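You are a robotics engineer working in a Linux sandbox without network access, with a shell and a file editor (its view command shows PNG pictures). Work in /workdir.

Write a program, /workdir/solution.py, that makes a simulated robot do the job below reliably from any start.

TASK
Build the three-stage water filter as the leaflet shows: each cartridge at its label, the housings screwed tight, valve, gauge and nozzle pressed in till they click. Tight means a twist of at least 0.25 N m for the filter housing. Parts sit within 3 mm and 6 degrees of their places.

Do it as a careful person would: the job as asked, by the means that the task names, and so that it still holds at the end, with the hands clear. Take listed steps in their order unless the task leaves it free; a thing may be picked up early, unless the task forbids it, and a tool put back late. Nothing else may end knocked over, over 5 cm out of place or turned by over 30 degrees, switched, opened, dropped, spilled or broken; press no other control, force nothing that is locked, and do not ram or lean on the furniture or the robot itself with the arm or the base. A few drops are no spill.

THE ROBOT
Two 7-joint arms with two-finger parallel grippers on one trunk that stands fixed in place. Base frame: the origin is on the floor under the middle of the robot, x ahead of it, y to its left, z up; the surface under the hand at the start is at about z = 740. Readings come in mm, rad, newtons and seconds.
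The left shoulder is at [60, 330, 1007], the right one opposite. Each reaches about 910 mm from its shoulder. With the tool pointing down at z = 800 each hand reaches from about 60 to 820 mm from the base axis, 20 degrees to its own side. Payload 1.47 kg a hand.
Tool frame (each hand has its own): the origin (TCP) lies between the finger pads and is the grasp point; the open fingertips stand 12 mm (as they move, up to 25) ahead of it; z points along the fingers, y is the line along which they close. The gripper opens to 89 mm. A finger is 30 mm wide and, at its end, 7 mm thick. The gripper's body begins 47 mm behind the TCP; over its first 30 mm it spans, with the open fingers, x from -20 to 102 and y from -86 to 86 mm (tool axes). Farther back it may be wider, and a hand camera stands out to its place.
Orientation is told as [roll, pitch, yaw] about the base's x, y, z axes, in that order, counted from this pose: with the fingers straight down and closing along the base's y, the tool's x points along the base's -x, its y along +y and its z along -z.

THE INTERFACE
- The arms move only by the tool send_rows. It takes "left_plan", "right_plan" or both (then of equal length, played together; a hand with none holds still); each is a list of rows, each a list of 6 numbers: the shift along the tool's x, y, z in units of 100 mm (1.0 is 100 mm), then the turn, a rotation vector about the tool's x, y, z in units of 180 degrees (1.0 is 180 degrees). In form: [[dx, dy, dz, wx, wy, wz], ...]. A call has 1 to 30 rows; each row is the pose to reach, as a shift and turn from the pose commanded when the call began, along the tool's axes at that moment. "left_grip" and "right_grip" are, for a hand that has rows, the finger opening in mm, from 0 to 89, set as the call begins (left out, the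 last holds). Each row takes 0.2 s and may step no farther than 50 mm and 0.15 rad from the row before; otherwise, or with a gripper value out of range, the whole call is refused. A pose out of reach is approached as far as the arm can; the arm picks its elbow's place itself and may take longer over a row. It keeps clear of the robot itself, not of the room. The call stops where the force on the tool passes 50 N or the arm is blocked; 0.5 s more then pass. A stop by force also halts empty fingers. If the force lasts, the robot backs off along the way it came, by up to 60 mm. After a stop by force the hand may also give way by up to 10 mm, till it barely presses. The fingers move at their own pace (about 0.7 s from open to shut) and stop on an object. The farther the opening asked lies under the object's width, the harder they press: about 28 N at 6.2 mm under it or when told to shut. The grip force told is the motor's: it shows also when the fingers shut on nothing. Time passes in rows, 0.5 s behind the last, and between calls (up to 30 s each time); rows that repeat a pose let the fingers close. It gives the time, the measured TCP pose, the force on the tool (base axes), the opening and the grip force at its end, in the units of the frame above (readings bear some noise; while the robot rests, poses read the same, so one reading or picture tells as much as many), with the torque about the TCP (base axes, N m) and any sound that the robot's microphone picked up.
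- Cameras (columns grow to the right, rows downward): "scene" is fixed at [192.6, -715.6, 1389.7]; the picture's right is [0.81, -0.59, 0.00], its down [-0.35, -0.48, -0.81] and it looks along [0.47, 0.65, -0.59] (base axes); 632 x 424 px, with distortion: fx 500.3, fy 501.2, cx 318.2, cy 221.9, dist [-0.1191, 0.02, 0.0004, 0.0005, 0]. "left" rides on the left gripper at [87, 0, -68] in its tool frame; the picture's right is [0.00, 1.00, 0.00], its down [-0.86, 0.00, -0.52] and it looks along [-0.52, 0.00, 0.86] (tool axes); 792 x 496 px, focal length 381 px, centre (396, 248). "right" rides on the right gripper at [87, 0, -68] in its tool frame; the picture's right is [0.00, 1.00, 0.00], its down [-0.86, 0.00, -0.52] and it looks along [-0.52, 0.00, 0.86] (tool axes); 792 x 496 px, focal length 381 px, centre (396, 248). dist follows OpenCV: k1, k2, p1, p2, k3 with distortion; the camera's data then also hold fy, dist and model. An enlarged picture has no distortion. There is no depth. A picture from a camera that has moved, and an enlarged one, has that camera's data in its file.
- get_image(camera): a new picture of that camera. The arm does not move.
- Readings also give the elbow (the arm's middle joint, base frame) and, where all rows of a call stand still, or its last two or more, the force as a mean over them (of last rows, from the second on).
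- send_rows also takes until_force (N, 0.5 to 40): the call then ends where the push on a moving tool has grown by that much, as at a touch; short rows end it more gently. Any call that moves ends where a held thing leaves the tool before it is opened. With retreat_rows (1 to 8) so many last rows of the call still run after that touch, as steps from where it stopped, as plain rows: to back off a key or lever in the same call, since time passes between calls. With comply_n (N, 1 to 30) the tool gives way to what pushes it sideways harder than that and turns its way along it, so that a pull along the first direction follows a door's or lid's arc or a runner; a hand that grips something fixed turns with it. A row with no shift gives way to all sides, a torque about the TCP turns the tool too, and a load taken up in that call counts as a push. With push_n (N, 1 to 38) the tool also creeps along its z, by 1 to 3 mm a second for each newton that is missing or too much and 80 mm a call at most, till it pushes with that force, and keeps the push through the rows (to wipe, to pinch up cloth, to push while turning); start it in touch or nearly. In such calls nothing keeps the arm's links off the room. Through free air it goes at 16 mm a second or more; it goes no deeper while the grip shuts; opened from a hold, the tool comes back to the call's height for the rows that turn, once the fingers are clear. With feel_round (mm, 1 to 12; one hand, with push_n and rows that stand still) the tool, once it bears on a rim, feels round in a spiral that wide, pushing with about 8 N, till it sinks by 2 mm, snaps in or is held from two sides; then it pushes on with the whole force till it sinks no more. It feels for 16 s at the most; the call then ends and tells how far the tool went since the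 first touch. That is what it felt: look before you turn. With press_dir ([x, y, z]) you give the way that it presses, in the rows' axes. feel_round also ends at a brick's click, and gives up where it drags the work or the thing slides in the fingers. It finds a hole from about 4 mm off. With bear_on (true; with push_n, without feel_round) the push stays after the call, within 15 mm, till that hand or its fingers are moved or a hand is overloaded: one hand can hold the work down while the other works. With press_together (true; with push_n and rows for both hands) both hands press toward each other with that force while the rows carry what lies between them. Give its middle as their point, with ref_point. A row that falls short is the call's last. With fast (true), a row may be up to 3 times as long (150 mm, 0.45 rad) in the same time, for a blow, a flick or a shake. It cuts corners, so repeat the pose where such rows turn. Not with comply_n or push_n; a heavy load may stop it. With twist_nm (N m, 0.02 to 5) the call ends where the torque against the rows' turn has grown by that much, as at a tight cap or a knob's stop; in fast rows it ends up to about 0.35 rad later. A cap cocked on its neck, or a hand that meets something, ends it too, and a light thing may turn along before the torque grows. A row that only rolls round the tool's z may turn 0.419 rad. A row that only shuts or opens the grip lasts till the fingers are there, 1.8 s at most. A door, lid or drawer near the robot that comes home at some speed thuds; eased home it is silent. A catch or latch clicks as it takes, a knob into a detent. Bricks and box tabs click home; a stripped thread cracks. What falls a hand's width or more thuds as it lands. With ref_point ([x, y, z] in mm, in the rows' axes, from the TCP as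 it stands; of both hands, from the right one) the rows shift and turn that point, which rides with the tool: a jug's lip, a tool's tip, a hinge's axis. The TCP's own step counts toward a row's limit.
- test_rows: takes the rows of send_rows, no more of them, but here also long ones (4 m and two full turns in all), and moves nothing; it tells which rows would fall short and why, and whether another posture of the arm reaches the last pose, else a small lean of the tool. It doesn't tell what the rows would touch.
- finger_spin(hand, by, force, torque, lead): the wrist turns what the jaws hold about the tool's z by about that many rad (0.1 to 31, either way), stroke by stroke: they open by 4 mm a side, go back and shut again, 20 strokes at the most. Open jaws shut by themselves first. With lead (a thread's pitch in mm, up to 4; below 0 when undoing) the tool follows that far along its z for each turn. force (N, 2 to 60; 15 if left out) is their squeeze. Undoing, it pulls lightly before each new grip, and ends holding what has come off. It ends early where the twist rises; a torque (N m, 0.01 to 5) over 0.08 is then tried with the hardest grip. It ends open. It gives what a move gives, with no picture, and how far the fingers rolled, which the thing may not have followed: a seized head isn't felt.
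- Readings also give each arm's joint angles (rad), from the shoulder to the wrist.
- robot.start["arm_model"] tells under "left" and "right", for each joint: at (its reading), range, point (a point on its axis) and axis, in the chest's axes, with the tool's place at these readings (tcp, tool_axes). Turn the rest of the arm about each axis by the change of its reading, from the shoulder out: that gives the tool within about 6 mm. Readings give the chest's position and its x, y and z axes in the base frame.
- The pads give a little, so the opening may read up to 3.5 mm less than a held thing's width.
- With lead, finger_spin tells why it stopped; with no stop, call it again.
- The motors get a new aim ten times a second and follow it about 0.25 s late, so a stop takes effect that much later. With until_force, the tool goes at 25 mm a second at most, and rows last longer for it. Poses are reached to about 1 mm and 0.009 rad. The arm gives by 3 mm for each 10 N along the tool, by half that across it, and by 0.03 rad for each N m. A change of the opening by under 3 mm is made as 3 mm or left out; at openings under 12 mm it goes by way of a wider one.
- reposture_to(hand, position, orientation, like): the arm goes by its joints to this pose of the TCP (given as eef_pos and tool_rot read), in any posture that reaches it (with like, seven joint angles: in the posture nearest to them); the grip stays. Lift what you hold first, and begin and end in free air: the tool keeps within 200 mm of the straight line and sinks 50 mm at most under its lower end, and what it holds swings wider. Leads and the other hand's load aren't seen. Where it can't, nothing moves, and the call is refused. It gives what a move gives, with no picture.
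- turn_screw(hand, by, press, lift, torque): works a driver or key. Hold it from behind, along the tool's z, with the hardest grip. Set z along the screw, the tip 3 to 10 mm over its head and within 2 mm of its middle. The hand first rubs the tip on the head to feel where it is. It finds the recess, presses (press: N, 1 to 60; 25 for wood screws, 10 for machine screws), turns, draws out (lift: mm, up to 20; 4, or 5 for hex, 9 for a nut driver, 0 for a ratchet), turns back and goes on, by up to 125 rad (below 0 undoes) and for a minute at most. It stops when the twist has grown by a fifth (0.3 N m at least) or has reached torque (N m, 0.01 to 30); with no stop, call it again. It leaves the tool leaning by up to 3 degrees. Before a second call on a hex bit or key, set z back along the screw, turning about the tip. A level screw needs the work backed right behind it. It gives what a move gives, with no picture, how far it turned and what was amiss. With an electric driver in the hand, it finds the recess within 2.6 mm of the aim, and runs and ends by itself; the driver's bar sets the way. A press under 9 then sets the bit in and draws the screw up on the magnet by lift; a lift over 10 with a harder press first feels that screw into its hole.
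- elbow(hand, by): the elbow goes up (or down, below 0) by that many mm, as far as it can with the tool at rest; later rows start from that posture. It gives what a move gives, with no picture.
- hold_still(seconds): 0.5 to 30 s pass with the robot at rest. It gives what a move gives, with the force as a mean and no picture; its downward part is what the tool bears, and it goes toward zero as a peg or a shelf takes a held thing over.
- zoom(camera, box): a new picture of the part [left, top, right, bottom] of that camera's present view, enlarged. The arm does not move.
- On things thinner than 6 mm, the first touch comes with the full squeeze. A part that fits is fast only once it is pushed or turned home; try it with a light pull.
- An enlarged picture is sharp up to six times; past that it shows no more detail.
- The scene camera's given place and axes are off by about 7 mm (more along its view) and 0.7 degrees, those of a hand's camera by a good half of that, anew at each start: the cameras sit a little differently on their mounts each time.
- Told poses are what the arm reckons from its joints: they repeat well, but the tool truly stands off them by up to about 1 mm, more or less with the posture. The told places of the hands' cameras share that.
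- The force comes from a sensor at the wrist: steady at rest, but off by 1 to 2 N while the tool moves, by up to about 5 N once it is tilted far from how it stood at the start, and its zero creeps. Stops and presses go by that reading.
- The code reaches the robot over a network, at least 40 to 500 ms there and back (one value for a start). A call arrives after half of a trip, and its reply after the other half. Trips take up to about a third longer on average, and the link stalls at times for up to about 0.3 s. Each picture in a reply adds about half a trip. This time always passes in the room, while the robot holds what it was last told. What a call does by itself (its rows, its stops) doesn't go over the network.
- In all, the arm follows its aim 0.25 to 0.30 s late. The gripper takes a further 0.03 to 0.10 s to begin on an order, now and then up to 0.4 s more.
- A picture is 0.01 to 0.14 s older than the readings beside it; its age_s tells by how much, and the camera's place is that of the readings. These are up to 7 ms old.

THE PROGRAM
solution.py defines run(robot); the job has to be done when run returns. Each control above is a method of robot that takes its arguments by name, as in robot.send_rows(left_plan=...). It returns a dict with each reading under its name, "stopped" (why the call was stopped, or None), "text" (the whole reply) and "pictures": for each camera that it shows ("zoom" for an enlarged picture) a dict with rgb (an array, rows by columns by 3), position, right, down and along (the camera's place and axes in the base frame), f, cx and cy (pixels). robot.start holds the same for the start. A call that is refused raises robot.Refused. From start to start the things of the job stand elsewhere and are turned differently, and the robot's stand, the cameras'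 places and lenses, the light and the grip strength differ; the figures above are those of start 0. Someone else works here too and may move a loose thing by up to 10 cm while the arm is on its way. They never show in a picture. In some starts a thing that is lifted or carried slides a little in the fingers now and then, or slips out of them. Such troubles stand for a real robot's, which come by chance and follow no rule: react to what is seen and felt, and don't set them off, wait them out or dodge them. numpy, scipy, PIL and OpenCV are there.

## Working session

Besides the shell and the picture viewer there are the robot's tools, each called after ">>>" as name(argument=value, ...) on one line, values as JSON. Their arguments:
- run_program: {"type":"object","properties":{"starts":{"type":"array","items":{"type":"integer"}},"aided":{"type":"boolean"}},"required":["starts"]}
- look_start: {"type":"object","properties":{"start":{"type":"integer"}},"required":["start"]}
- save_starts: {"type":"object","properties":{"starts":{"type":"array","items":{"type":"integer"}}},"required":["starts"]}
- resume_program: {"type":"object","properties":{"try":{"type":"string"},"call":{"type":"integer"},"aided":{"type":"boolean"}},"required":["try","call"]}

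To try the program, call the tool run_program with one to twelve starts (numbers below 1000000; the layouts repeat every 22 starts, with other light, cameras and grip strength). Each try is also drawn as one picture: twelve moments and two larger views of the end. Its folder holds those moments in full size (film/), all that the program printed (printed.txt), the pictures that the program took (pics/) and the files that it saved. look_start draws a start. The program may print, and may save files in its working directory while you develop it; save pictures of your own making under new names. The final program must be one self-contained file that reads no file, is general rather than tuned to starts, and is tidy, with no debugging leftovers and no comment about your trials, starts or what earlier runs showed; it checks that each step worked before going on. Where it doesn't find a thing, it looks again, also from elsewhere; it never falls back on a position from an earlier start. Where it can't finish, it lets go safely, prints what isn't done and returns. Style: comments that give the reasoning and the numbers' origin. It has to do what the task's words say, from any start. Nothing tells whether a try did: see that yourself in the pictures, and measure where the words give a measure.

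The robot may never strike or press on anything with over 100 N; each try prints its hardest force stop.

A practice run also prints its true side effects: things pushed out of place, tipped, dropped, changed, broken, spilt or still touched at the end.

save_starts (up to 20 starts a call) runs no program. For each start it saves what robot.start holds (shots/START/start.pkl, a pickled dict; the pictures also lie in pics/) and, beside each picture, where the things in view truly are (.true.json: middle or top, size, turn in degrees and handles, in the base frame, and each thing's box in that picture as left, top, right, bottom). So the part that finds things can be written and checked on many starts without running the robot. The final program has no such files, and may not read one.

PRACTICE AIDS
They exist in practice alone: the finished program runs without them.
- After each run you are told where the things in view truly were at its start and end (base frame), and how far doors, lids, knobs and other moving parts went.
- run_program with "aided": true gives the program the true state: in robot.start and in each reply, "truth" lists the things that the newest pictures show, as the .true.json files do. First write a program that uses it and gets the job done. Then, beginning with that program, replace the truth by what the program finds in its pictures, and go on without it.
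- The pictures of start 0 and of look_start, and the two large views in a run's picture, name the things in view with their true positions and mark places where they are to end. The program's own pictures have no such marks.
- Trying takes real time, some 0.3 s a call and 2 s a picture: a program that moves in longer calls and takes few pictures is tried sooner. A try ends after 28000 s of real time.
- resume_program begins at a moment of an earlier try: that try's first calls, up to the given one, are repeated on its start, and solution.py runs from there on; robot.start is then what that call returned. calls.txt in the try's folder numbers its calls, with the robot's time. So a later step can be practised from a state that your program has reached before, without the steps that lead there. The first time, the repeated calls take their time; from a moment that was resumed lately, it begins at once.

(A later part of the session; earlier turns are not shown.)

```bash
cd /workdir; cat src/p3_kin.py src/p4_vision.py
```

```text
# ---------------------------------------------------------------------------
# The arms: kinematics, and the commands of the robot in base-frame poses.
# ---------------------------------------------------------------------------

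TOOL_DOWN = np.diag([-1.0, 1.0, -1.0])  # the tool's axes where roll, pitch and yaw read zero
JOINT_RESERVE = 0.1    # plans stay this far from the joints' ends, to leave room for corrections
LEAST_EASE = 0.1       # reached with the elbow some 10 mm short of its full stretch
WRIST_BEND = (-1.2, 2.3)  # joint 6: beyond these the hand folds onto the forearm
WILLING = np.array([1, 1, 0.3, 1, 0.6, 1, 1])  # joint 3 swings the elbow aside, so it is spared


def axis_turns(axis, angles):
    """Rotation matrices about one axis, by Rodrigues' formula."""
    k = np.cross(np.eye(3), axis)
    return np.eye(3) + np.sin(angles)[:, None, None] * k + (1 - np.cos(angles))[:, None, None] * (k @ k)


class Chain:
    """The kinematics of one arm, for many postures at once."""

    def __init__(self, model, chest):
        self.zero, self.limits = np.array(model["at"]), np.array(model["range"])
        self.points = apply(chest, model["point"])
        self.axes = unit(np.array(model["axis"]) @ chest[:3, :3].T)
        self.tool = chest @ pose(Rotation.from_matrix(np.array(model["tool_axes"]).T).as_matrix(), model["tcp"])
        self.shoulder = self.points[0]

    def forward(self, joints):
        """The tool's poses, and a point on and the direction of each joint's axis."""
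        joints = np.atleast_2d(joints)
        frames = np.tile(np.eye(4), (len(joints), 1, 1))
        points, axes = [], []
        for i, (point, axis) in enumerate(zip(self.points, self.axes)):
            points.append(frames[:, :3, :3] @ point + frames[:, :3, 3])
            axes.append(frames[:, :3, :3] @ axis)
            frames[:, :3, :3] = frames[:, :3, :3] @ axis_turns(axis, joints[:, i] - self.zero[i])
            frames[:, :3, 3] = points[-1] - frames[:, :3, :3] @ point
        return frames @ self.tool, np.stack(points, 1), np.stack(axes, 1)

    def slopes(self, joints):
        """The tool's poses and how each joint moves it; 300 mm weigh as much as one radian."""
        tools, points, axes = self.forward(joints)
        return tools, np.concatenate([np.cross(axes, tools[:, None, :3, 3] - points) / 300, axes], 2)

    def solve(self, targets, seeds=None):
        """Postures for tool poses, and which of them are fit for use."""
        targets = np.reshape(targets, (-1, 4, 4))
        joints = self.first_guess(targets) if seeds is None else np.array(np.broadcast_to(seeds, (len(targets), 7)))
        busy = np.arange(len(targets))
        for _ in range(30):
            tools, slopes = self.slopes(joints[busy])
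            error = np.hstack([(targets[busy, :3, 3] - tools[:, :3, 3]) / 300, Rotation.from_matrix(
                targets[busy, :3, :3] @ tools[:, :3, :3].transpose(0, 2, 1)).as_rotvec()])
            far = np.linalg.norm(error, axis=1) > 1e-3
            busy = busy[far]
            if not len(busy):
                break
            slopes = slopes[far] * WILLING[:, None]
            step = WILLING * np.linalg.solve(slopes @ slopes.transpose(0, 2, 1) + 1e-3 * np.eye(7),
                                             slopes @ error[far, :, None])[..., 0]
            joints[busy] += step / np.maximum(1, np.abs(step).max(1, keepdims=True) / 0.4)
            joints[busy, 3] = np.maximum(joints[busy, 3], 0.4)
        if seeds is None:
            joints[:, 6] = wrap(joints[:, 6])
        good = ((joints > self.limits[:, 0] + JOINT_RESERVE) & (joints < self.limits[:, 1] - JOINT_RESERVE)).all(1)
        good &= (joints[:, 5] > WRIST_BEND[0]) & (joints[:, 5] < WRIST_BEND[1])
        good &= self.ease(joints) > LEAST_EASE
        good[busy] = False
        return joints, good

    def first_guess(self, targets):
        """The elbow straight above the line from shoulder to wrist, far from the table."""
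        wrist = targets[:, :3, 3] - 250 * targets[:, :3, 2] - self.shoulder
        joints = np.tile([0, 0.3, 0, 1.5, 0, 1.2, 0], (len(targets), 1)).astype(float)
        joints[:, 0] = np.arctan2(wrist[:, 1], wrist[:, 0]) * self.axes[0, 2]
        # The last joint only rolls the tool, so it is set at once and not searched for.
        tools, _, axes = self.forward(joints)
        joints[:, 6] = np.arctan2((np.cross(tools[:, :3, 0], targets[:, :3, 0]) * axes[:, 6]).sum(1),
                                  (tools[:, :3, 0] * targets[:, :3, 0]).sum(1))
        return joints

    def ease(self, joints):
        """How readily the tool moves in its hardest direction: zero in a singular posture."""
        return np.linalg.svd(self.slopes(joints)[1], compute_uv=False)[:, -1]

# ---------------------------------------------------------------------------
# Seeing. Colours suggest where a thing may be; its model's edges, matched with
# the edges in the pictures, then say whether and exactly where it is there.
# ---------------------------------------------------------------------------

FAINT = 5.0  # grey levels per pixel: an edge this steep counts half; the grain makes about 1.5
TRIALS = np.random.default_rng(0).normal(size=(2500, 6)) * (np.arange(2500) > 0)[:, None]
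USUAL_CAST = np.float32((1.03, 1, 0.91))  # of the table under the room's warm light
CELL = 4.0   # mm, of the plan of the table on which colours are gathered


def ramp(values, zero, one):
    return np.clip((values - zero) / (one - zero), 0, 1)


def twist(x):
    return shift(*x[:3]) @ turn(*x[3:])


class View:
    """One picture of a hand's camera."""

    def __init__(self, picture, arm):
        self.arm, self.tool, self.opening = arm, arm.pose, round(arm.opening)
        axes = np.column_stack([picture[name] for name in ("right", "down", "along")])
        self.told = pose(Rotation.from_matrix(axes).as_matrix(), picture["position"])
        self.focal, self.centre = picture["f"], np.array([picture["cx"], picture["cy"]]) - 0.5
        rgb = cv2.GaussianBlur(picture["rgb"].astype(np.float32), (0, 0), 0.8)
        # Most of what is not strongly coloured is the grey table, which gives light and colour cast away.
        rgb /= USUAL_CAST
        some = rgb[::4, ::4].reshape(-1, 3)
        plain = some[(some.min(1) > 0.78 * some.max(1)) & (some.max(1) > 70)]
        rgb /= np.median(plain, axis=0) if len(plain) > 300 else 130
        self.size = rgb.shape[1::-1]
        self.colours = self.sort_colours(rgb)
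        grey = rgb.mean(2, keepdims=True)
        vivid = 75 * (grey + 1.5 * (rgb - grey))  # edges between colours are trusted more than those of shadows
        self.slopes = [cv2.Sobel(vivid, -1, *order, scale=1 / 8) for order in ((1, 0), (0, 1))]
        self.align()

    @staticmethod
    def sort_colours(rgb):
        """How well each pixel passes for each colour. The table is (1, 1, 1); the bounds are
        those between which the parts stay from deep shade to glare."""
        light = rgb.mean(2)
        warm, cold = ((rgb[..., i] - rgb[..., 1]) / (3 * light + 0.1) for i in (0, 2))
        hue, depth = np.degrees(np.arctan2(cold, warm)), np.hypot(warm, cold)
        plain = ramp(depth, 0.09, 0.05)
        contrast = cv2.morphologyEx(light, cv2.MORPH_GRADIENT, np.ones((5, 5)))
        streaks = cv2.dilate(cv2.morphologyEx(light, cv2.MORPH_TOPHAT, np.ones((11, 11))), np.ones((3, 3)))

        def hues(low, high, least):
            return ramp(hue, low - 7, low) * ramp(hue, high + 7, high) * ramp(depth, least / 2, least)

        colours = {"blue": hues(95, 145, 0.11), "red": hues(-15, 12, 0.13), "orange": hues(-50, -24, 0.2),
                   "wood": hues(-64, -32, 0.07) * ramp(depth, 0.26, 0.19), "brass": hues(-78, -55, 0.18),
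                   "white": plain * ramp(light, 1.1, 1.35), "dark": plain * ramp(light, 0.85, 0.6),
                   "busy": plain * ramp(contrast, 0.15, 0.45), "gleam": plain * ramp(streaks, 0.1, 0.35),
                   "table": ramp(depth, 0.07, 0.04) * ramp(light, 0.3, 0.5)}
        return {name: (255 * share).astype(np.uint8) for name, share in colours.items()}

    def align(self):
        """Takes on the camera's mounting as it is known now."""
        self.frame = self.told @ self.arm.mounting
        self.back, self.eye = inverse(self.frame), self.frame[:3, 3]
        self.free = 1 - self.outline(fingers(self.opening), self.tool, 4)

    def project(self, points):
        local = apply(self.back, points)
        return self.centre + self.focal * local[..., :2] / np.maximum(local[..., 2:], 1), local[..., 2]

    def outline(self, solids, where, margin):
        """The pixels that solids cover, and `margin` pixels round them."""
        mask = np.zeros(self.size[::-1], np.uint8)
        for solid in solids:
            pixels, depth = self.project(apply(where, solid.edges(apply(inverse(where), self.eye), 6)[0]))
            if (depth > 10).sum() > 2:
                cv2.fillConvexPoly(mask, cv2.convexHull(pixels[depth > 10].round().astype(np.int32)), 1)
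        return cv2.dilate(mask, np.ones((2 * margin + 1,) * 2))

    def sample(self, image, pixels):
        pixels = np.float32(pixels).reshape(len(pixels), -1, 2)
        return cv2.remap(image, pixels, None, cv2.INTER_LINEAR)

    def sees(self, points, things=()):
        pixels, depth = self.project(points)
        seen = (depth > 20) & (pixels > 4).all(1) & (pixels < np.array(self.size) - 5).all(1)
        seen[seen] = self.free[tuple(pixels[seen, ::-1].round().astype(int).T)] > 0
        for thing in things:
            seen[seen] = ~thing.hides(points[seen], self.eye)
        return seen

    def on_plan(self, image, height, corner, cells):
        """An image of this view as it falls on a level plane, in cells from `corner` on."""
        lens = np.array([[self.focal, 0, self.centre[0]], [0, self.focal, self.centre[1]], [0, 0, 1]])
        plane = np.array([[CELL, 0, corner[0]], [0, CELL, corner[1]], [0, 0, height], [0, 0, 1]])
        return cv2.warpPerspective(image, lens @ self.back[:3] @ plane, tuple(cells),
                                   flags=cv2.WARP_INVERSE_MAP | cv2.INTER_LINEAR)


class Edges:
    """A thing's visible edges in one view, and what the picture shows across each of their points."""

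    def __init__(self, thing, view, others):
        self.view = view
        step = max(1.5, thing.kind.radius / 40, 3 * np.linalg.norm(thing.middle - view.eye) / view.focal)
        points, tangents = visible_edges(thing.kind.solids, apply(inverse(thing.pose), view.eye), step)
        points = apply(thing.pose, points)
        seen = view.sees(points, others)
        self.points, tangents = points[seen], tangents[seen] @ thing.pose[:3, :3].T
        self.pixels, depth = view.project(self.points)
        motion = (view.focal * view.back[:2, :3] - (self.pixels - view.centre)[..., None] * view.back[2, :3])
        motion /= depth[:, None, None]
        self.normals = unit((motion @ tangents[..., None])[..., 0])[:, ::-1] * (1, -1)
        self.pixels_per_mm = (self.normals[:, None] @ motion)[:, 0]

    def slopes(self, frame):
        """By how many pixels each point moves across its edge with a twist in the given frame."""
        linear = self.pixels_per_mm @ frame[:3, :3]
        return np.hstack([linear, np.cross(apply(inverse(frame), self.points), linear)])

    def crests(self, reach):
        """For each point and each pixel up to `reach` across its edge: how clear an edge runs
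        there alongside it (0 to 1), and its exact distance."""
        offsets = np.arange(-reach - 1, reach + 2)
        if not len(self.points):
            return np.zeros((2, 0, 2 * reach + 1))
        spots = self.pixels[:, None] + offsets[:, None] * self.normals[:, None]
        gx, gy = (self.view.sample(image, spots) for image in self.view.slopes)
        nx, ny = self.normals.T[..., None, None]
        across = np.linalg.norm(gx * nx + gy * ny, axis=2)
        steep = np.maximum(across - 2 * np.linalg.norm(gx * ny - gy * nx, axis=2), 0)[:, 1:-1]
        before, here, after = across[:, :-2], across[:, 1:-1], across[:, 2:]
        clear = ((here >= before) & (here > after)) * steep ** 2 / (steep ** 2 + FAINT ** 2)
        return clear, offsets[1:-1] + np.clip((after - before) / np.maximum(4 * here - 2 * (before + after), 1e-6), -0.5, 0.5)

    def nearest(self, reach):
        """The distance to the best edge within `reach` of each point, and its weight."""
        clear, distance = self.crests(reach)
        best = (clear * np.exp(-0.5 * (distance / (0.6 * reach)) ** 2)).argmax(1)[:, None]
        return np.take_along_axis(distance, best, 1)[:, 0], np.take_along_axis(clear, best, 1)[:, 0]


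def best_views(thing, views, others, count=3):
    """The views that show a thing largest."""
    some = thing.skin[::len(thing.kind.skin) // 30]
    worth = [view.sees(some, others).mean() / np.linalg.norm(thing.middle - view.eye) for view in views]
    return [views[i] for i in np.argsort(worth)[::-1][:count] if worth[i] > 0.3 * max(worth)]


def robust_step(slopes, distances, weights, so_far, scale):
    """A least-squares step, in units of the prior's spread, that ignores stray edges. As the
    errors of neighbouring points go together, each counts as if it were 2 pixels unsure."""
    step = np.zeros(len(so_far))
    for _ in range(5):
        weighted = slopes.T * weights / (1 + ((distances - slopes @ step) / scale) ** 2) / 2 ** 2
        step = np.linalg.solve(weighted @ slopes + np.eye(len(step)), weighted @ distances - so_far)
    return step


def colour_shares(thing, views, others, frame=np.eye(4), twists=np.zeros((1, 6))):
    """How much of its telling colours a thing would show after each of some small twists."""
    shares = []
    for colour, points in thing.kind.marks(thing.pose).items():
        seen = [view.sees(points, others if colour in thing.kind.spots else [thing, *others]) for view in views]
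        if np.sum(seen) > 5:
            local = apply(inverse(frame), points)
            moved = apply(frame, local + twists[:, None, :3] + np.cross(twists[:, None, 3:], local))
            shares.append(np.hstack([view.sample(view.colours[colour], view.project(moved[:, some])[0])
                                     for view, some in zip(views, seen) if some.any()]).mean(1) / 255)
    return np.mean(shares, 0) if shares else np.full(len(twists), 0.1)


def weigh(kind, edges, colours):
    """One figure from the two kinds of evidence. Chrome mirrors the table, so its outline says less
    than its gleam."""
    trust = 0.4 if "gleam" in kind.spots else 1
    return np.maximum(edges, 0) ** trust * colours ** (1.5 - trust)


def fit(thing, views, others, doubt, frame=None, rough=False):
    """Moves a thing's pose onto its edges and colours in the views. `doubt` is the spread of the
    pose so far, as a twist in `frame` (if left out: the base's axes, at the thing's middle)."""
    frame = shift(*thing.middle) if frame is None else frame
    start, doubt, total = inverse(frame) @ thing.pose, np.array(doubt, float), np.zeros(6)
    others = [other for other in others if other is not thing]
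    # First all points vote on many trial poses: that is not misled by highlights and stripes.
    for share, reach in ((1, 0),) if rough else ((1, 0), (0.35, 0), (0, 3), (0, 2)):
        edges = [Edges(thing, view, others) for view in views]
        if sum(len(e.points) for e in edges) < 10:
            return
        centre = frame @ shift(*total[:3] * doubt[:3])
        slopes = np.vstack([e.slopes(centre) for e in edges]) * doubt
        if share:
            blur = share * np.percentile(np.linalg.norm(slopes, axis=1), 80)
            reach = int(min(2.5 * blur, 50)) + 2
            clear = np.vstack([e.crests(reach)[0] for e in edges])
            width = max(1.5, 0.3 * blur)
            votes = grey_dilation(clear, structure=-(np.arange(-int(width), int(width) + 1)[None] / (width + 1)) ** 2)
            trials = share * TRIALS[:700 if rough else None] * (doubt > 0)
            few = slice(None, None, len(slopes) // 250 + 1)
            places = np.clip(np.rint(slopes[few] @ trials.T).astype(int) + reach, 0, 2 * reach)
            tally = weigh(thing.kind, np.take_along_axis(votes[few], places, 1).mean(0),
                          colour_shares(thing, views, others, centre, trials * doubt) + 0.05)
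            total = total + trials[(tally * (1 - 0.008 * ((total + trials) ** 2).sum(1))).argmax()]
        else:
            distances, weights = (np.concatenate(part) for part in zip(*(e.nearest(reach) for e in edges)))
            total = total + robust_step(slopes, distances, weights, total, reach / 3)
        thing.pose = frame @ twist(total * doubt) @ start


def edge_share(thing, views, others):
    """The share of a thing's edges that the views bear out, or None if too few are in sight."""
    others = [other for other in others if other is not thing]
    found = [Edges(thing, view, others).nearest(3) for view in views]
    shares = [share for distances, weights in found for share in weights * ramp(np.abs(distances), 2.5, 1)]
    return np.mean(shares) if len(shares) > 15 else None


def merit(thing, views, others):
    """How well the views bear a thing out, from 0 to 1."""
    others = [other for other in others if other is not thing]
    return weigh(thing.kind, edge_share(thing, views, others) or 0, colour_shares(thing, views, others)[0])


def calibrate(arms, manifold, views):
    """Finds how the hands' cameras really sit, from views of the manifold from several sides.
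    The priors are the 4 mm and 0.4 degrees by which their mountings are said to be off."""
    doubt = np.array([(4, 4, 4, 0.007, 0.007, 0.007)] * len(arms) + [(10, 10, 0, 0, 0, 0.03)])
    total, frame = np.zeros(doubt.size), manifold.pose
    for reach in (16, 12, 8, 6, 4, 3, 2, 2):
        edges = [Edges(manifold, view, ()) for view in views]
        slopes = np.vstack([np.hstack([-e.slopes(e.view.frame) * (e.view.arm is arm) for arm in arms]
                                      + [e.slopes(manifold.pose)]) for e in edges])
        distances, weights = (np.concatenate(part) for part in zip(*(e.nearest(reach) for e in edges)))
        total += robust_step(slopes * doubt.ravel(), distances, weights, total, reach / 3)
        twists = total.reshape(-1, 6) * doubt
        manifold.pose = frame @ twist(twists[-1])
        for arm, error in zip(arms, twists):
            arm.mounting = twist(error)
        for view in views:
            view.align()


class Plan:
    """The colours that several views show over a part of the table, seen from above."""

    def __init__(self, views, known, low, high):
        self.views, self.known = views, known
        self.corner = np.array(low, float)
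        self.cells = np.ceil((np.array(high) - low) / CELL).astype(int)
        self.pictures, self.levels = {}, {}

    def unexplained(self, view, colour):
        """The pixels of a colour, leaving out those that known things account for."""
        if (view, colour) not in self.pictures:
            counts = view.free.copy()
            for thing in self.known:
                solids = [s for s in thing.kind.solids if s.colour == colour or colour in ("busy", "gleam") and s.colour != "wood"
                          or thing.kind in (LEAFLET, RING) and colour != "wood"]
                if solids:
                    counts &= 1 - view.outline(solids, thing.pose, 3)
            self.pictures[view, colour] = np.dstack([view.colours[colour] * counts / np.float32(255), counts])
        return self.pictures[view, colour]

    def share(self, colour, height):
        """For each cell, the share of the views that show a colour at that height above it."""
        level = 8 * round(height / 8)
        if (colour, level) not in self.levels:
            both = sum(view.on_plan(self.unexplained(view, colour), level, self.corner, self.cells) for view in self.views)
            self.levels[colour, level] = both[..., 0] / (both[..., 1] + 0.3)
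        return self.levels[colour, level]

    def table(self):
        """The outline of the table's top, the largest grey patch, less a rim of 40 mm."""
        grey = cv2.morphologyEx(np.uint8(self.share("table", TABLE) > 0.55), cv2.MORPH_OPEN, np.ones((7, 7)))
        patch = max(cv2.findContours(grey, cv2.RETR_EXTERNAL, cv2.CHAIN_APPROX_SIMPLE)[0], key=cv2.contourArea)
        top = cv2.erode(cv2.fillConvexPoly(0 * grey, cv2.convexHull(patch), 1), np.ones((21, 21)), borderValue=0)
        return np.float32(cv2.convexHull(cv2.findNonZero(top))[:, 0] * CELL + self.corner)

    def suspects(self, kind, rest, period, table):
        """Poses in one kind of rest at which a thing's colours show, the likeliest first."""
        allowed = np.zeros(self.cells[::-1], np.uint8)
        cv2.fillConvexPoly(allowed, np.int32((table - self.corner) / CELL), 1)
        found, marks = [], kind.marks(shift(z=TABLE) @ rest)
        for yaw in np.arange(0, period - 0.01, rad(5 if kind.radius > 100 else 15)) if period else (0,):
            tally = allowed
            for colour, points in marks.items():
                points = apply(turn(z=yaw), points)
                tally = tally * sum(np.roll(self.share(colour, z), (-round(y / CELL), -round(x / CELL)), (0, 1))
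                                    for x, y, z in points) / len(points)
            rows, columns = np.nonzero((tally == cv2.dilate(tally, np.ones((7, 7)))) & (tally > 0.2 * tally.max()))
            found += [(tally[r, c], (c, r), yaw) for r, c in zip(rows, columns)]
        for _, cell, yaw in sorted(found, reverse=True)[:150]:
            yield shift(*self.corner + CELL * np.array(cell), TABLE) @ turn(z=yaw) @ rest

    def possible(self, thing):
        """Whether a thing would have something to rest on, and not be inside another."""
        skin = thing.skin
        gaps = np.array([other.distance(skin) for other in self.known] + [skin[:, 2] - TABLE])
        return gaps.min() < 4 and (gaps < -2).mean(1).max() < 0.35 and (gaps[:-1] < 1).mean(1).max(initial=0) < 0.45

    def search(self, kind, table):
        """The best match for a kind of thing that is not one of the known things, and its merit."""
        holder, seats = SEATS.get(kind, (None, ()))
        seated = self.best(kind, [([thing.pose @ seat for thing in self.known if thing.kind is holder for seat in seats], 0)])
        if seated[0] > 0.2:
            return seated
        return self.best(kind, [(self.suspects(kind, rest, period, table), period) for rest, period in kind.rests])

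    def best(self, kind, groups):
        tried = []
        for poses, period in groups:
            turning = (0.03 if kind.radius > 100 else 0.12) * bool(period)
            things = (Thing(kind, where) for where in poses)
            for thing in itertools.islice(filter(self.possible, things), 16 if period else 8):
                views = best_views(thing, self.views, self.known, 2)
                fit(thing, views, self.known, (5, 5, 0, 0, 0, turning), rough=True)
                tried.append((merit(thing, views, self.known), thing, turning))
        best = 0, None
        for _, thing, turning in sorted(tried, key=lambda entry: -entry[0])[:5]:
            views = best_views(thing, self.views, self.known, 4)
            fit(thing, views, self.known, (2, 2, 0, 0, 0, turning / 2))
            if self.possible(thing):
                best = max(best, (merit(thing, views, self.known), thing), key=lambda pair: pair[0])
        return best
```

```bash
cd /workdir; cat src/p5_arm.py src/p6_plan.py
```

```text
# ---------------------------------------------------------------------------
# Moving.
# ---------------------------------------------------------------------------

GIVE = 0.3  # mm by which the arm yields to each newton


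class Trouble(Exception):
    """A step went otherwise than planned. The job then looks again and tries anew."""


def raised(where, height):
    return shift(z=height) @ where


def apart(a, b):
    return np.linalg.norm(a[:3, 3] - b[:3, 3])


class Arm:
    """One arm, with its latest readings and what it holds."""

    def __init__(self, robot, name):
        self.robot, self.name = robot, name
        start = robot.start
        chest = pose(Rotation.from_matrix(np.transpose(start["chest axes"])).as_matrix(), start["chest position"])
        self.chain = Chain(start["arm_model"][name], chest)
        self.side = 1 if name == "left" else -1
        self.mounting = np.eye(4)        # how the camera truly sits, against how it is told to
        self.load, self.held = None, None  # the thing in the fingers, and its pose in the tool frame
        self.clicks = 0
        self.read(start)

    def read(self, reply):
        def reading(name):
            return np.array(reply[f"{self.name}_{name}"], float)

        self.pose = pose(Rotation.from_euler("xyz", reading("tool_rot")).as_matrix() @ TOOL_DOWN, reading("eef_pos"))
        self.joints, self.force = reading("joint angles"), reading("wrist_force")
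        self.opening = float(reading("grip_width"))
        if self.load:
            self.load.pose = self.pose @ self.held

    def call(self, control, **arguments):
        """Calls a control of the robot and says why it stopped, if it did."""
        reply = getattr(self.robot, control)(**arguments)
        self.read(reply)
        self.clicks += bool(re.search("heard.*(snap|click)", reply["text"]))
        stopped = reply["stopped"] or ""
        if "left the tool" in stopped and self.load:
            name, self.load = self.load.kind.name, None
            raise Trouble(f"the {name} left the fingers")
        if "passed its limit" in stopped or "blocked" in stopped:
            raise Trouble(stopped)
        return stopped

    def follow(self, poses, grip=None, **options):
        """Goes through some poses, one row each."""
        steps = [inverse(self.pose) @ p for p in poses]
        options[self.name + "_plan"] = [[*(s[:3, 3] / 100).tolist(), *(rotation_vector(s) / math.pi).tolist()] for s in steps]
        if grip is not None:
            options[self.name + "_grip"] = float(grip)
        return self.call("send_rows", **options)

    def line(self, target, step=30.0, **options):
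        """Goes straight to a pose, by `step` mm a row (a row takes 0.2 s)."""
        for _ in range(10):
            way = inverse(self.pose) @ target
            count = math.ceil(max(apart(self.pose, target) / step, np.linalg.norm(rotation_vector(way)) / 0.12, 1))
            stopped = self.follow([self.pose @ shift(*way[:3, 3] * i / count) @ turn(*rotation_vector(way) * i / count)
                                   for i in range(1, min(count, 30) + 1)], **options)
            if stopped or count <= 30:
                break
        return stopped

    def settle(self, target):
        """Takes up what a move has left short through friction in the joints."""
        for _ in range(3):
            if apart(self.pose, target) > 0.35 or np.linalg.norm(rotation_vector(inverse(self.pose) @ target)) > 0.004:
                self.line(target, 5)

    def touch(self, target, force, step=1.2):
        """Goes straight toward a pose till it is held up, and says whether it was. A stop comes
        0.25 s late, in which rows of 1.2 mm add 5 N. As the force reads off while the arm moves,
        a stop counts only if the push is still there at rest."""
        before = self.force
        for _ in range(4):
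            if not self.line(target, step, until_force=force):
                return np.linalg.norm(self.force - before) > force
            if np.linalg.norm(self.force - before) > force / 2:
                break
        return True

    def grip(self, opening):
        self.follow([self.pose], np.clip(opening, 0, WIDEST))

    def swing(self, target, joints):
        """Goes by the joints to a pose, in the posture that was planned."""
        self.call("reposture_to", hand=self.name, position=target[:3, 3].tolist(), like=joints.tolist(),
                  orientation=Rotation.from_matrix(target[:3, :3] @ TOOL_DOWN).as_euler("xyz").tolist())

    def picture(self):
        return View(self.robot.get_image(camera=self.name)["pictures"][self.name], self)


# ---------------------------------------------------------------------------
# Planning: where the arms have room, how a thing can be gripped, and the ways
# between two postures.
# ---------------------------------------------------------------------------

AMPLE = 20.0       # the room kept on the way; more is not measured
OVER_TABLE = 1.5   # left under the fingertips; the tool stands off its reading by up to 1 mm
FOREARM = 62.0     # radius
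LEANS = [rad(sign * angle) for angle in (15, 30, 40, 50, 60, 75, 90) for sign in (1, -1)] + [0.0]
ROUND = [turn(z=rad(angle)) for angle in range(0, 360, 15)]

Grip = collections.namedtuple("Grip", "cost tool held width")
Stance = collections.namedtuple("Stance", "cost arm tool joints opening")
Move = collections.namedtuple("Move", "cost thing grip pick put")


@functools.lru_cache(None)
def probe(opening):
    """Points on the hand, and how far each has to stay from things: more where they are sparse."""
    parts = [(solid, 4, 1.5) if isinstance(solid, Block) else (solid, 8, 3.5) for solid in fingers(opening)]
    parts += [(solid, 12, 7.0) for solid in PALM]
    skins = [solid.skin(step) for solid, step, _ in parts]
    return np.vstack(skins), np.concatenate([[need] * len(skin) for skin, (_, _, need) in zip(skins, parts)])


def body(arm, tools, joints, opening, load=None):
    """Points on the hand, its load and the forearm in some postures, and the room that each needs."""
    points, needs = probe(round(opening))
    if load is not None:
        points, needs = np.vstack([points, load]), np.concatenate([needs, np.ones(len(load))])
    tools = np.reshape(tools, (-1, 4, 4))
    hand = points @ tools[:, :3, :3].transpose(0, 2, 1) + tools[:, None, :3, 3]
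    _, links, _ = arm.chain.forward(joints)
    forearm = np.linspace(links[:, 3], links[:, 4], 9, axis=1)
    return np.hstack([hand, forearm]), np.concatenate([needs, [FOREARM] * 9])


def between(local, grow=0.0):
    """Of points in the frame of the pads' centre, those that lie between the pads."""
    x, _, z = local.T
    return local[(np.abs(x) < PAD + grow) & (z < PAD + grow) & (z > PAD - 44)]


def lowered(pads, skin, height):
    """Centres the pads on what lies between them, their lowest corner no lower than `height`.
    Returns their pose and the points of the skin in its frame."""
    for _ in range(2):
        across = between(apply(inverse(pads), skin))[:, 1]
        across = across if len(across) else np.zeros(1)
        pads = pads @ shift(y=(across.min() + across.max()) / 2)
        corner = pads[2, 3] - np.abs(pads[2, :3]) @ (PAD, np.ptp(across) / 2 + 11, PAD)
        pads = raised(pads, max(0, height - corner))
    return pads, apply(inverse(pads), skin)


def grip_at(cost, pads, width, where):
    tool = pads @ shift(z=PAD - fingertip(width))
    return Grip(cost, tool, inverse(tool) @ where, width)


def rod_grips(thing):
    """The ways to grip a part across its axis, so that it can be fitted."""
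    kind = thing.kind
    upright = abs(thing.pose[2, 2]) > 0.85
    ends = [thing.pose]
    if kind.reversible and not upright:
        ends.append(thing.pose @ shift(z=2 * kind.middle[2]) @ turn(x=math.pi))
    for where in ends:
        skin = apply(where, kind.skin)
        level = math.atan2(where[2, 1], where[2, 0])
        spins = ([(0, spin) for spin in ROUND] if upright else
                 [(0.6 * abs(roll), turn(z=level + half + rad(12 * roll))) for half in (0, math.pi) for roll in (0, 1, -1)])
        for (penalty, spin), lean, (rank, height) in itertools.product(spins, LEANS, enumerate(kind.holds)):
            wanted = where @ shift(z=height) @ spin @ pose(TOOL_DOWN) @ turn(y=lean)
            if wanted[2, 2] > 0.05:
                continue
            pads, local = lowered(wanted, skin, TABLE + OVER_TABLE)
            if np.abs((inverse(pads) @ wanted)[::2, 3]).max() < PAD - 3:
                grip = grip_at(0.3 * rank + penalty, pads, min(np.ptp(between(local)[:, 1]), WIDEST), where)
                # The camera should see the part's lower end from the side, to aim it at its place.
                sight = np.linalg.norm(np.cross(unit(grip.held[:3, 3] - CAMERA[:3, 3]), grip.held[:3, 2]))
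                yield grip._replace(cost=grip.cost + ramp(sight, 0.5, 0.2))


def level_grips(thing):
    """Pads that close about level on a thing: in every direction and lean, at every place."""
    skin = apply(thing.pose, thing.kind.fine)
    top, middle = skin[:, 2].max(), thing.middle
    heights = [TABLE + OVER_TABLE] if top < TABLE + 21 else [top - 10, top - 18]
    for yaw, lean, roll in itertools.product(ROUND, (0, 15, -15, 30, -30, -45, -60), (0, 8, -8)):
        attitude = yaw @ pose(TOOL_DOWN) @ turn(y=-rad(lean)) @ turn(x=rad(roll))
        aside = (skin - middle) @ yaw[:3, 0]
        for place, height in itertools.product(spread(aside.min() - 10, aside.max() + 10, 3 + thing.kind.radius / 15), heights):
            near = skin[np.abs(aside - place) < 26]
            pads = shift(*(middle + place * yaw[:3, 0])[:2], height + PAD) @ attitude
            yield (0.03 * abs(roll) + 0.01 * abs(place), *lowered(pads, near, height))


def loose_grips(thing):
    """Any firm grip, to get a thing out of a corner. It is firm if both pads bear with their faces,
    not their edges, at places that lie opposite within the angle of friction."""
    for cost, pads, local in level_grips(thing):
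        inner, outer = between(local, -3), between(local, 1.5)
        if len(inner) and 7 < np.ptp(outer[:, 1]) < min(np.ptp(inner[:, 1]) + 1.5, WIDEST - 5):
            a, b = (inner[side * inner[:, 1] > (side * inner[:, 1]).max() - 0.7][:, ::2] for side in (-1, 1))
            offset = np.maximum(0, np.maximum(a.min(0) - b.max(0), b.min(0) - a.max(0)))
            if np.linalg.norm(offset) < 0.2 * np.ptp(inner[:, 1]):
                yield grip_at(cost + 0.5, pads, np.ptp(inner[:, 1]), thing.pose)


def turning_grips(thing):
    """Pads that close aslant on the middle of a lying part, and so turn it into their own direction."""
    for cost, pads, local in level_grips(thing):
        slant = abs(pads[:3, 1] @ thing.pose[:3, 2])
        hub = apply(inverse(pads) @ thing.pose, (0, 0, thing.kind.middle[2]))
        inside = between(local, 1.5)[:, 1]
        if 0.25 < slant < 0.87 and np.linalg.norm(np.cross(hub, pads[2, :3])) < 7 and len(inside) and np.ptp(inside) < WIDEST - 14:
            yield grip_at(cost + slant, pads @ shift(z=fingertip(np.ptp(inside)) - fingertip(20)), np.ptp(inside), thing.pose)


class Room:
    """The things on the table as obstacles, and what the arms can do among them."""

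    def __init__(self, arms, things, level):
        self.arms, self.things, self.level = arms, things, level

    def gaps(self, points, needs, without=()):
        """For each posture, by how much it keeps off the things, and off the table."""
        gaps = np.full(points.shape[:2], AMPLE)
        needs = np.broadcast_to(needs, gaps.shape)
        under = points[..., 2] - needs
        for thing in self.things:
            if thing not in without:
                near = under < thing.skin[:, 2].max() + AMPLE
                near[near] = np.linalg.norm(points[near] - thing.middle, axis=1) < thing.kind.radius + needs[near] + AMPLE
                if near.any():
                    gaps[near] = np.minimum(gaps[near], thing.distance(points[near]) - needs[near])
        return gaps.min(1), under.min(1) - self.level

    def reachable(self, arm, tools, rise):
        """For the tool poses that an arm reaches, also from `rise` above: the strain, index and posture."""
        tools = np.reshape(tools, (-1, 4, 4))
        joints, good = arm.chain.solve(tools)
        strain = np.zeros(len(tools))
        if good.any():
            higher, fine = arm.chain.solve(raised(tools[good], rise), joints[good])
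            ease = np.minimum(arm.chain.ease(joints[good]), arm.chain.ease(higher))
            strain[good] = (ramp(ease, 0.2, LEAST_EASE) + 0.15 * np.abs(joints[good, 4]) + 0.1 * np.abs(joints[good, 2])
                            + ramp(np.abs(joints[good, 6]), 2.6, 3) * 0.5 + 0.4 * (1 + tools[good, 2, 2]))
            good[good] = fine
        return sorted(((strain[i], i, joints[i]) for i in np.flatnonzero(good)), key=lambda entry: entry[0])

    def stance(self, arm, tool, joints, width, strain, without):
        """An arm at a tool pose with its fingers open round something, if they have room for that."""
        for play, penalty in ((14, 0), (7, 0.6)):
            opening = min(width + play, WIDEST)
            (gap,), (over,) = self.gaps(*body(arm, tool, joints, opening), without)
            if gap > 0 and over > -1:
                return Stance(strain + penalty + 0.8 * ramp(gap, 6, 0), arm, tool, joints, opening)
        return None

    def best_stance(self, arm, tools, width, rise, without, costs=None):
        """The easiest of some tool poses."""
        best = None
        for strain, i, joints in sorted(((s + (costs[i] if costs else 0), i, q) for s, i, q in self.reachable(arm, tools, rise)),
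                                        key=lambda entry: entry[0]):
            if best and best.cost <= strain:
                break
            stance = self.stance(arm, tools[i], joints, width, strain, without)
            if stance and (not best or stance.cost < best.cost):
                best = stance
        return best

    def picks(self, grips):
        """Those of some grips that an arm can reach, the cheapest first."""
        grips = list(grips)
        found = [(grips[i].cost + strain, arm, grips[i], joints) for arm in self.arms if grips
                 for strain, i, joints in self.reachable(arm, [grip.tool for grip in grips], 80)]
        return sorted(found, key=lambda entry: entry[0])

    def pick(self, thing, cost, arm, grip, joints):
        """The stance for a grip, if the open hand touches neither the thing nor its neighbours."""
        stance = self.stance(arm, grip.tool, joints, grip.width, cost, [thing])
        if stance and thing.kind is not RING:
            points, needs = probe(round(stance.opening))
            if (thing.distance(apply(grip.tool, points)) - needs).min() < 0:
                return None
        return stance

    def move(self, thing, grips, put):
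        """The cheapest way to take a thing somewhere. put(arm, grip) finds the stance there; it is
        the same for all grips that hold the thing's axis alike."""
        best, puts = None, {}
        for cost, arm, grip, joints in self.picks(grips):
            if best and best.cost <= cost + 0.1:
                break
            key = arm, *np.round(grip.held[:3, 2], 2), *np.round(grip.held[:3, 3])
            if key not in puts:
                puts[key] = put(arm, grip)
            if puts[key] and (not best or cost + puts[key].cost < best.cost):
                pick = self.pick(thing, cost, arm, grip, joints)
                if pick and (not best or pick.cost + puts[key].cost < best.cost):
                    best = Move(pick.cost + puts[key].cost, thing, grip, pick, puts[key])
        return best

    def clearance(self, arm, tools, joints):
        """The room round an arm as it is now, with its load, in some postures."""
        load = apply(arm.held, arm.load.kind.skin) if arm.load else None
        return np.minimum(*self.gaps(*body(arm, tools, joints, arm.opening, load), [arm.load]))

    def clear_above(self, arm, tool, joints):
        """The lowest pose straight above this one that has ample room, or else has most, and its posture."""
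        tools = np.array([raised(tool, height) for height in range(0, 201, 20)])
        postures, good = arm.chain.solve(tools, joints)
        good[0] = True
        best = np.minimum(np.where(good, self.clearance(arm, tools, postures), -np.inf), AMPLE - 1).argmax()
        return tools[best], postures[best]

    def route(self, arm, goal):
        """Postures that lead from the arm's own to `goal`, with room all along the straight lines
        between their joint angles: the shortest way over some stops that lie higher or nearer."""
        ends = np.array([arm.joints, goal])
        seeds = np.repeat([*ends, ends.mean(0)], 8, 0)
        tools = arm.chain.forward(seeds)[0]
        inward = unit((arm.chain.shoulder - tools[:, :3, 3]) * (1, 1, 0))
        for tool, way, (up, back) in zip(tools, inward, itertools.cycle(itertools.product((50, 120, 220, 330), (0, 140)))):
            tool[:3, 3] += up * UP + back * way
        stops, good = arm.chain.solve(tools, seeds)
        stops = np.vstack([ends, stops[good], arm.chain.solve(parking(arm))[0]])
        least = min(self.clearance(arm, arm.chain.forward(ends)[0], ends).min() - 3, AMPLE / 2)
        lengths = np.linalg.norm((stops[:, None] - stops) * (1, 1, 0.7, 1, 0.4, 0.4, 0.15), axis=2)

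        def free(a, b):
            postures = np.linspace(stops[a], stops[b], int(lengths[a, b] / 0.04) + 3)
            return all(self.clearance(arm, arm.chain.forward(some)[0], some).min() > least
                       for some in (postures[::4], postures))

        heap, done = [(0, 0, [0])], set()
        while heap:
            _, length, path = heapq.heappop(heap)
            here = path[-1]
            if here in done or here and not free(path[-2], here):
                continue
            if here == 1:
                return stops[path[1:]]
            done.add(here)
            for onward in set(range(len(stops))) - done:
                longer = length + lengths[here, onward] + 0.1
                heapq.heappush(heap, (longer + lengths[onward, 1], longer, path + [onward]))
        raise Trouble(f"the {arm.name} arm has no free way to its goal")


def parking(arm):
    """Beside the robot's chest: out of the other arm's way and sight, and above the leaflet."""
    return shift(250, 480 * arm.side, 1130) @ turn(z=math.pi) @ pose(TOOL_DOWN)
```

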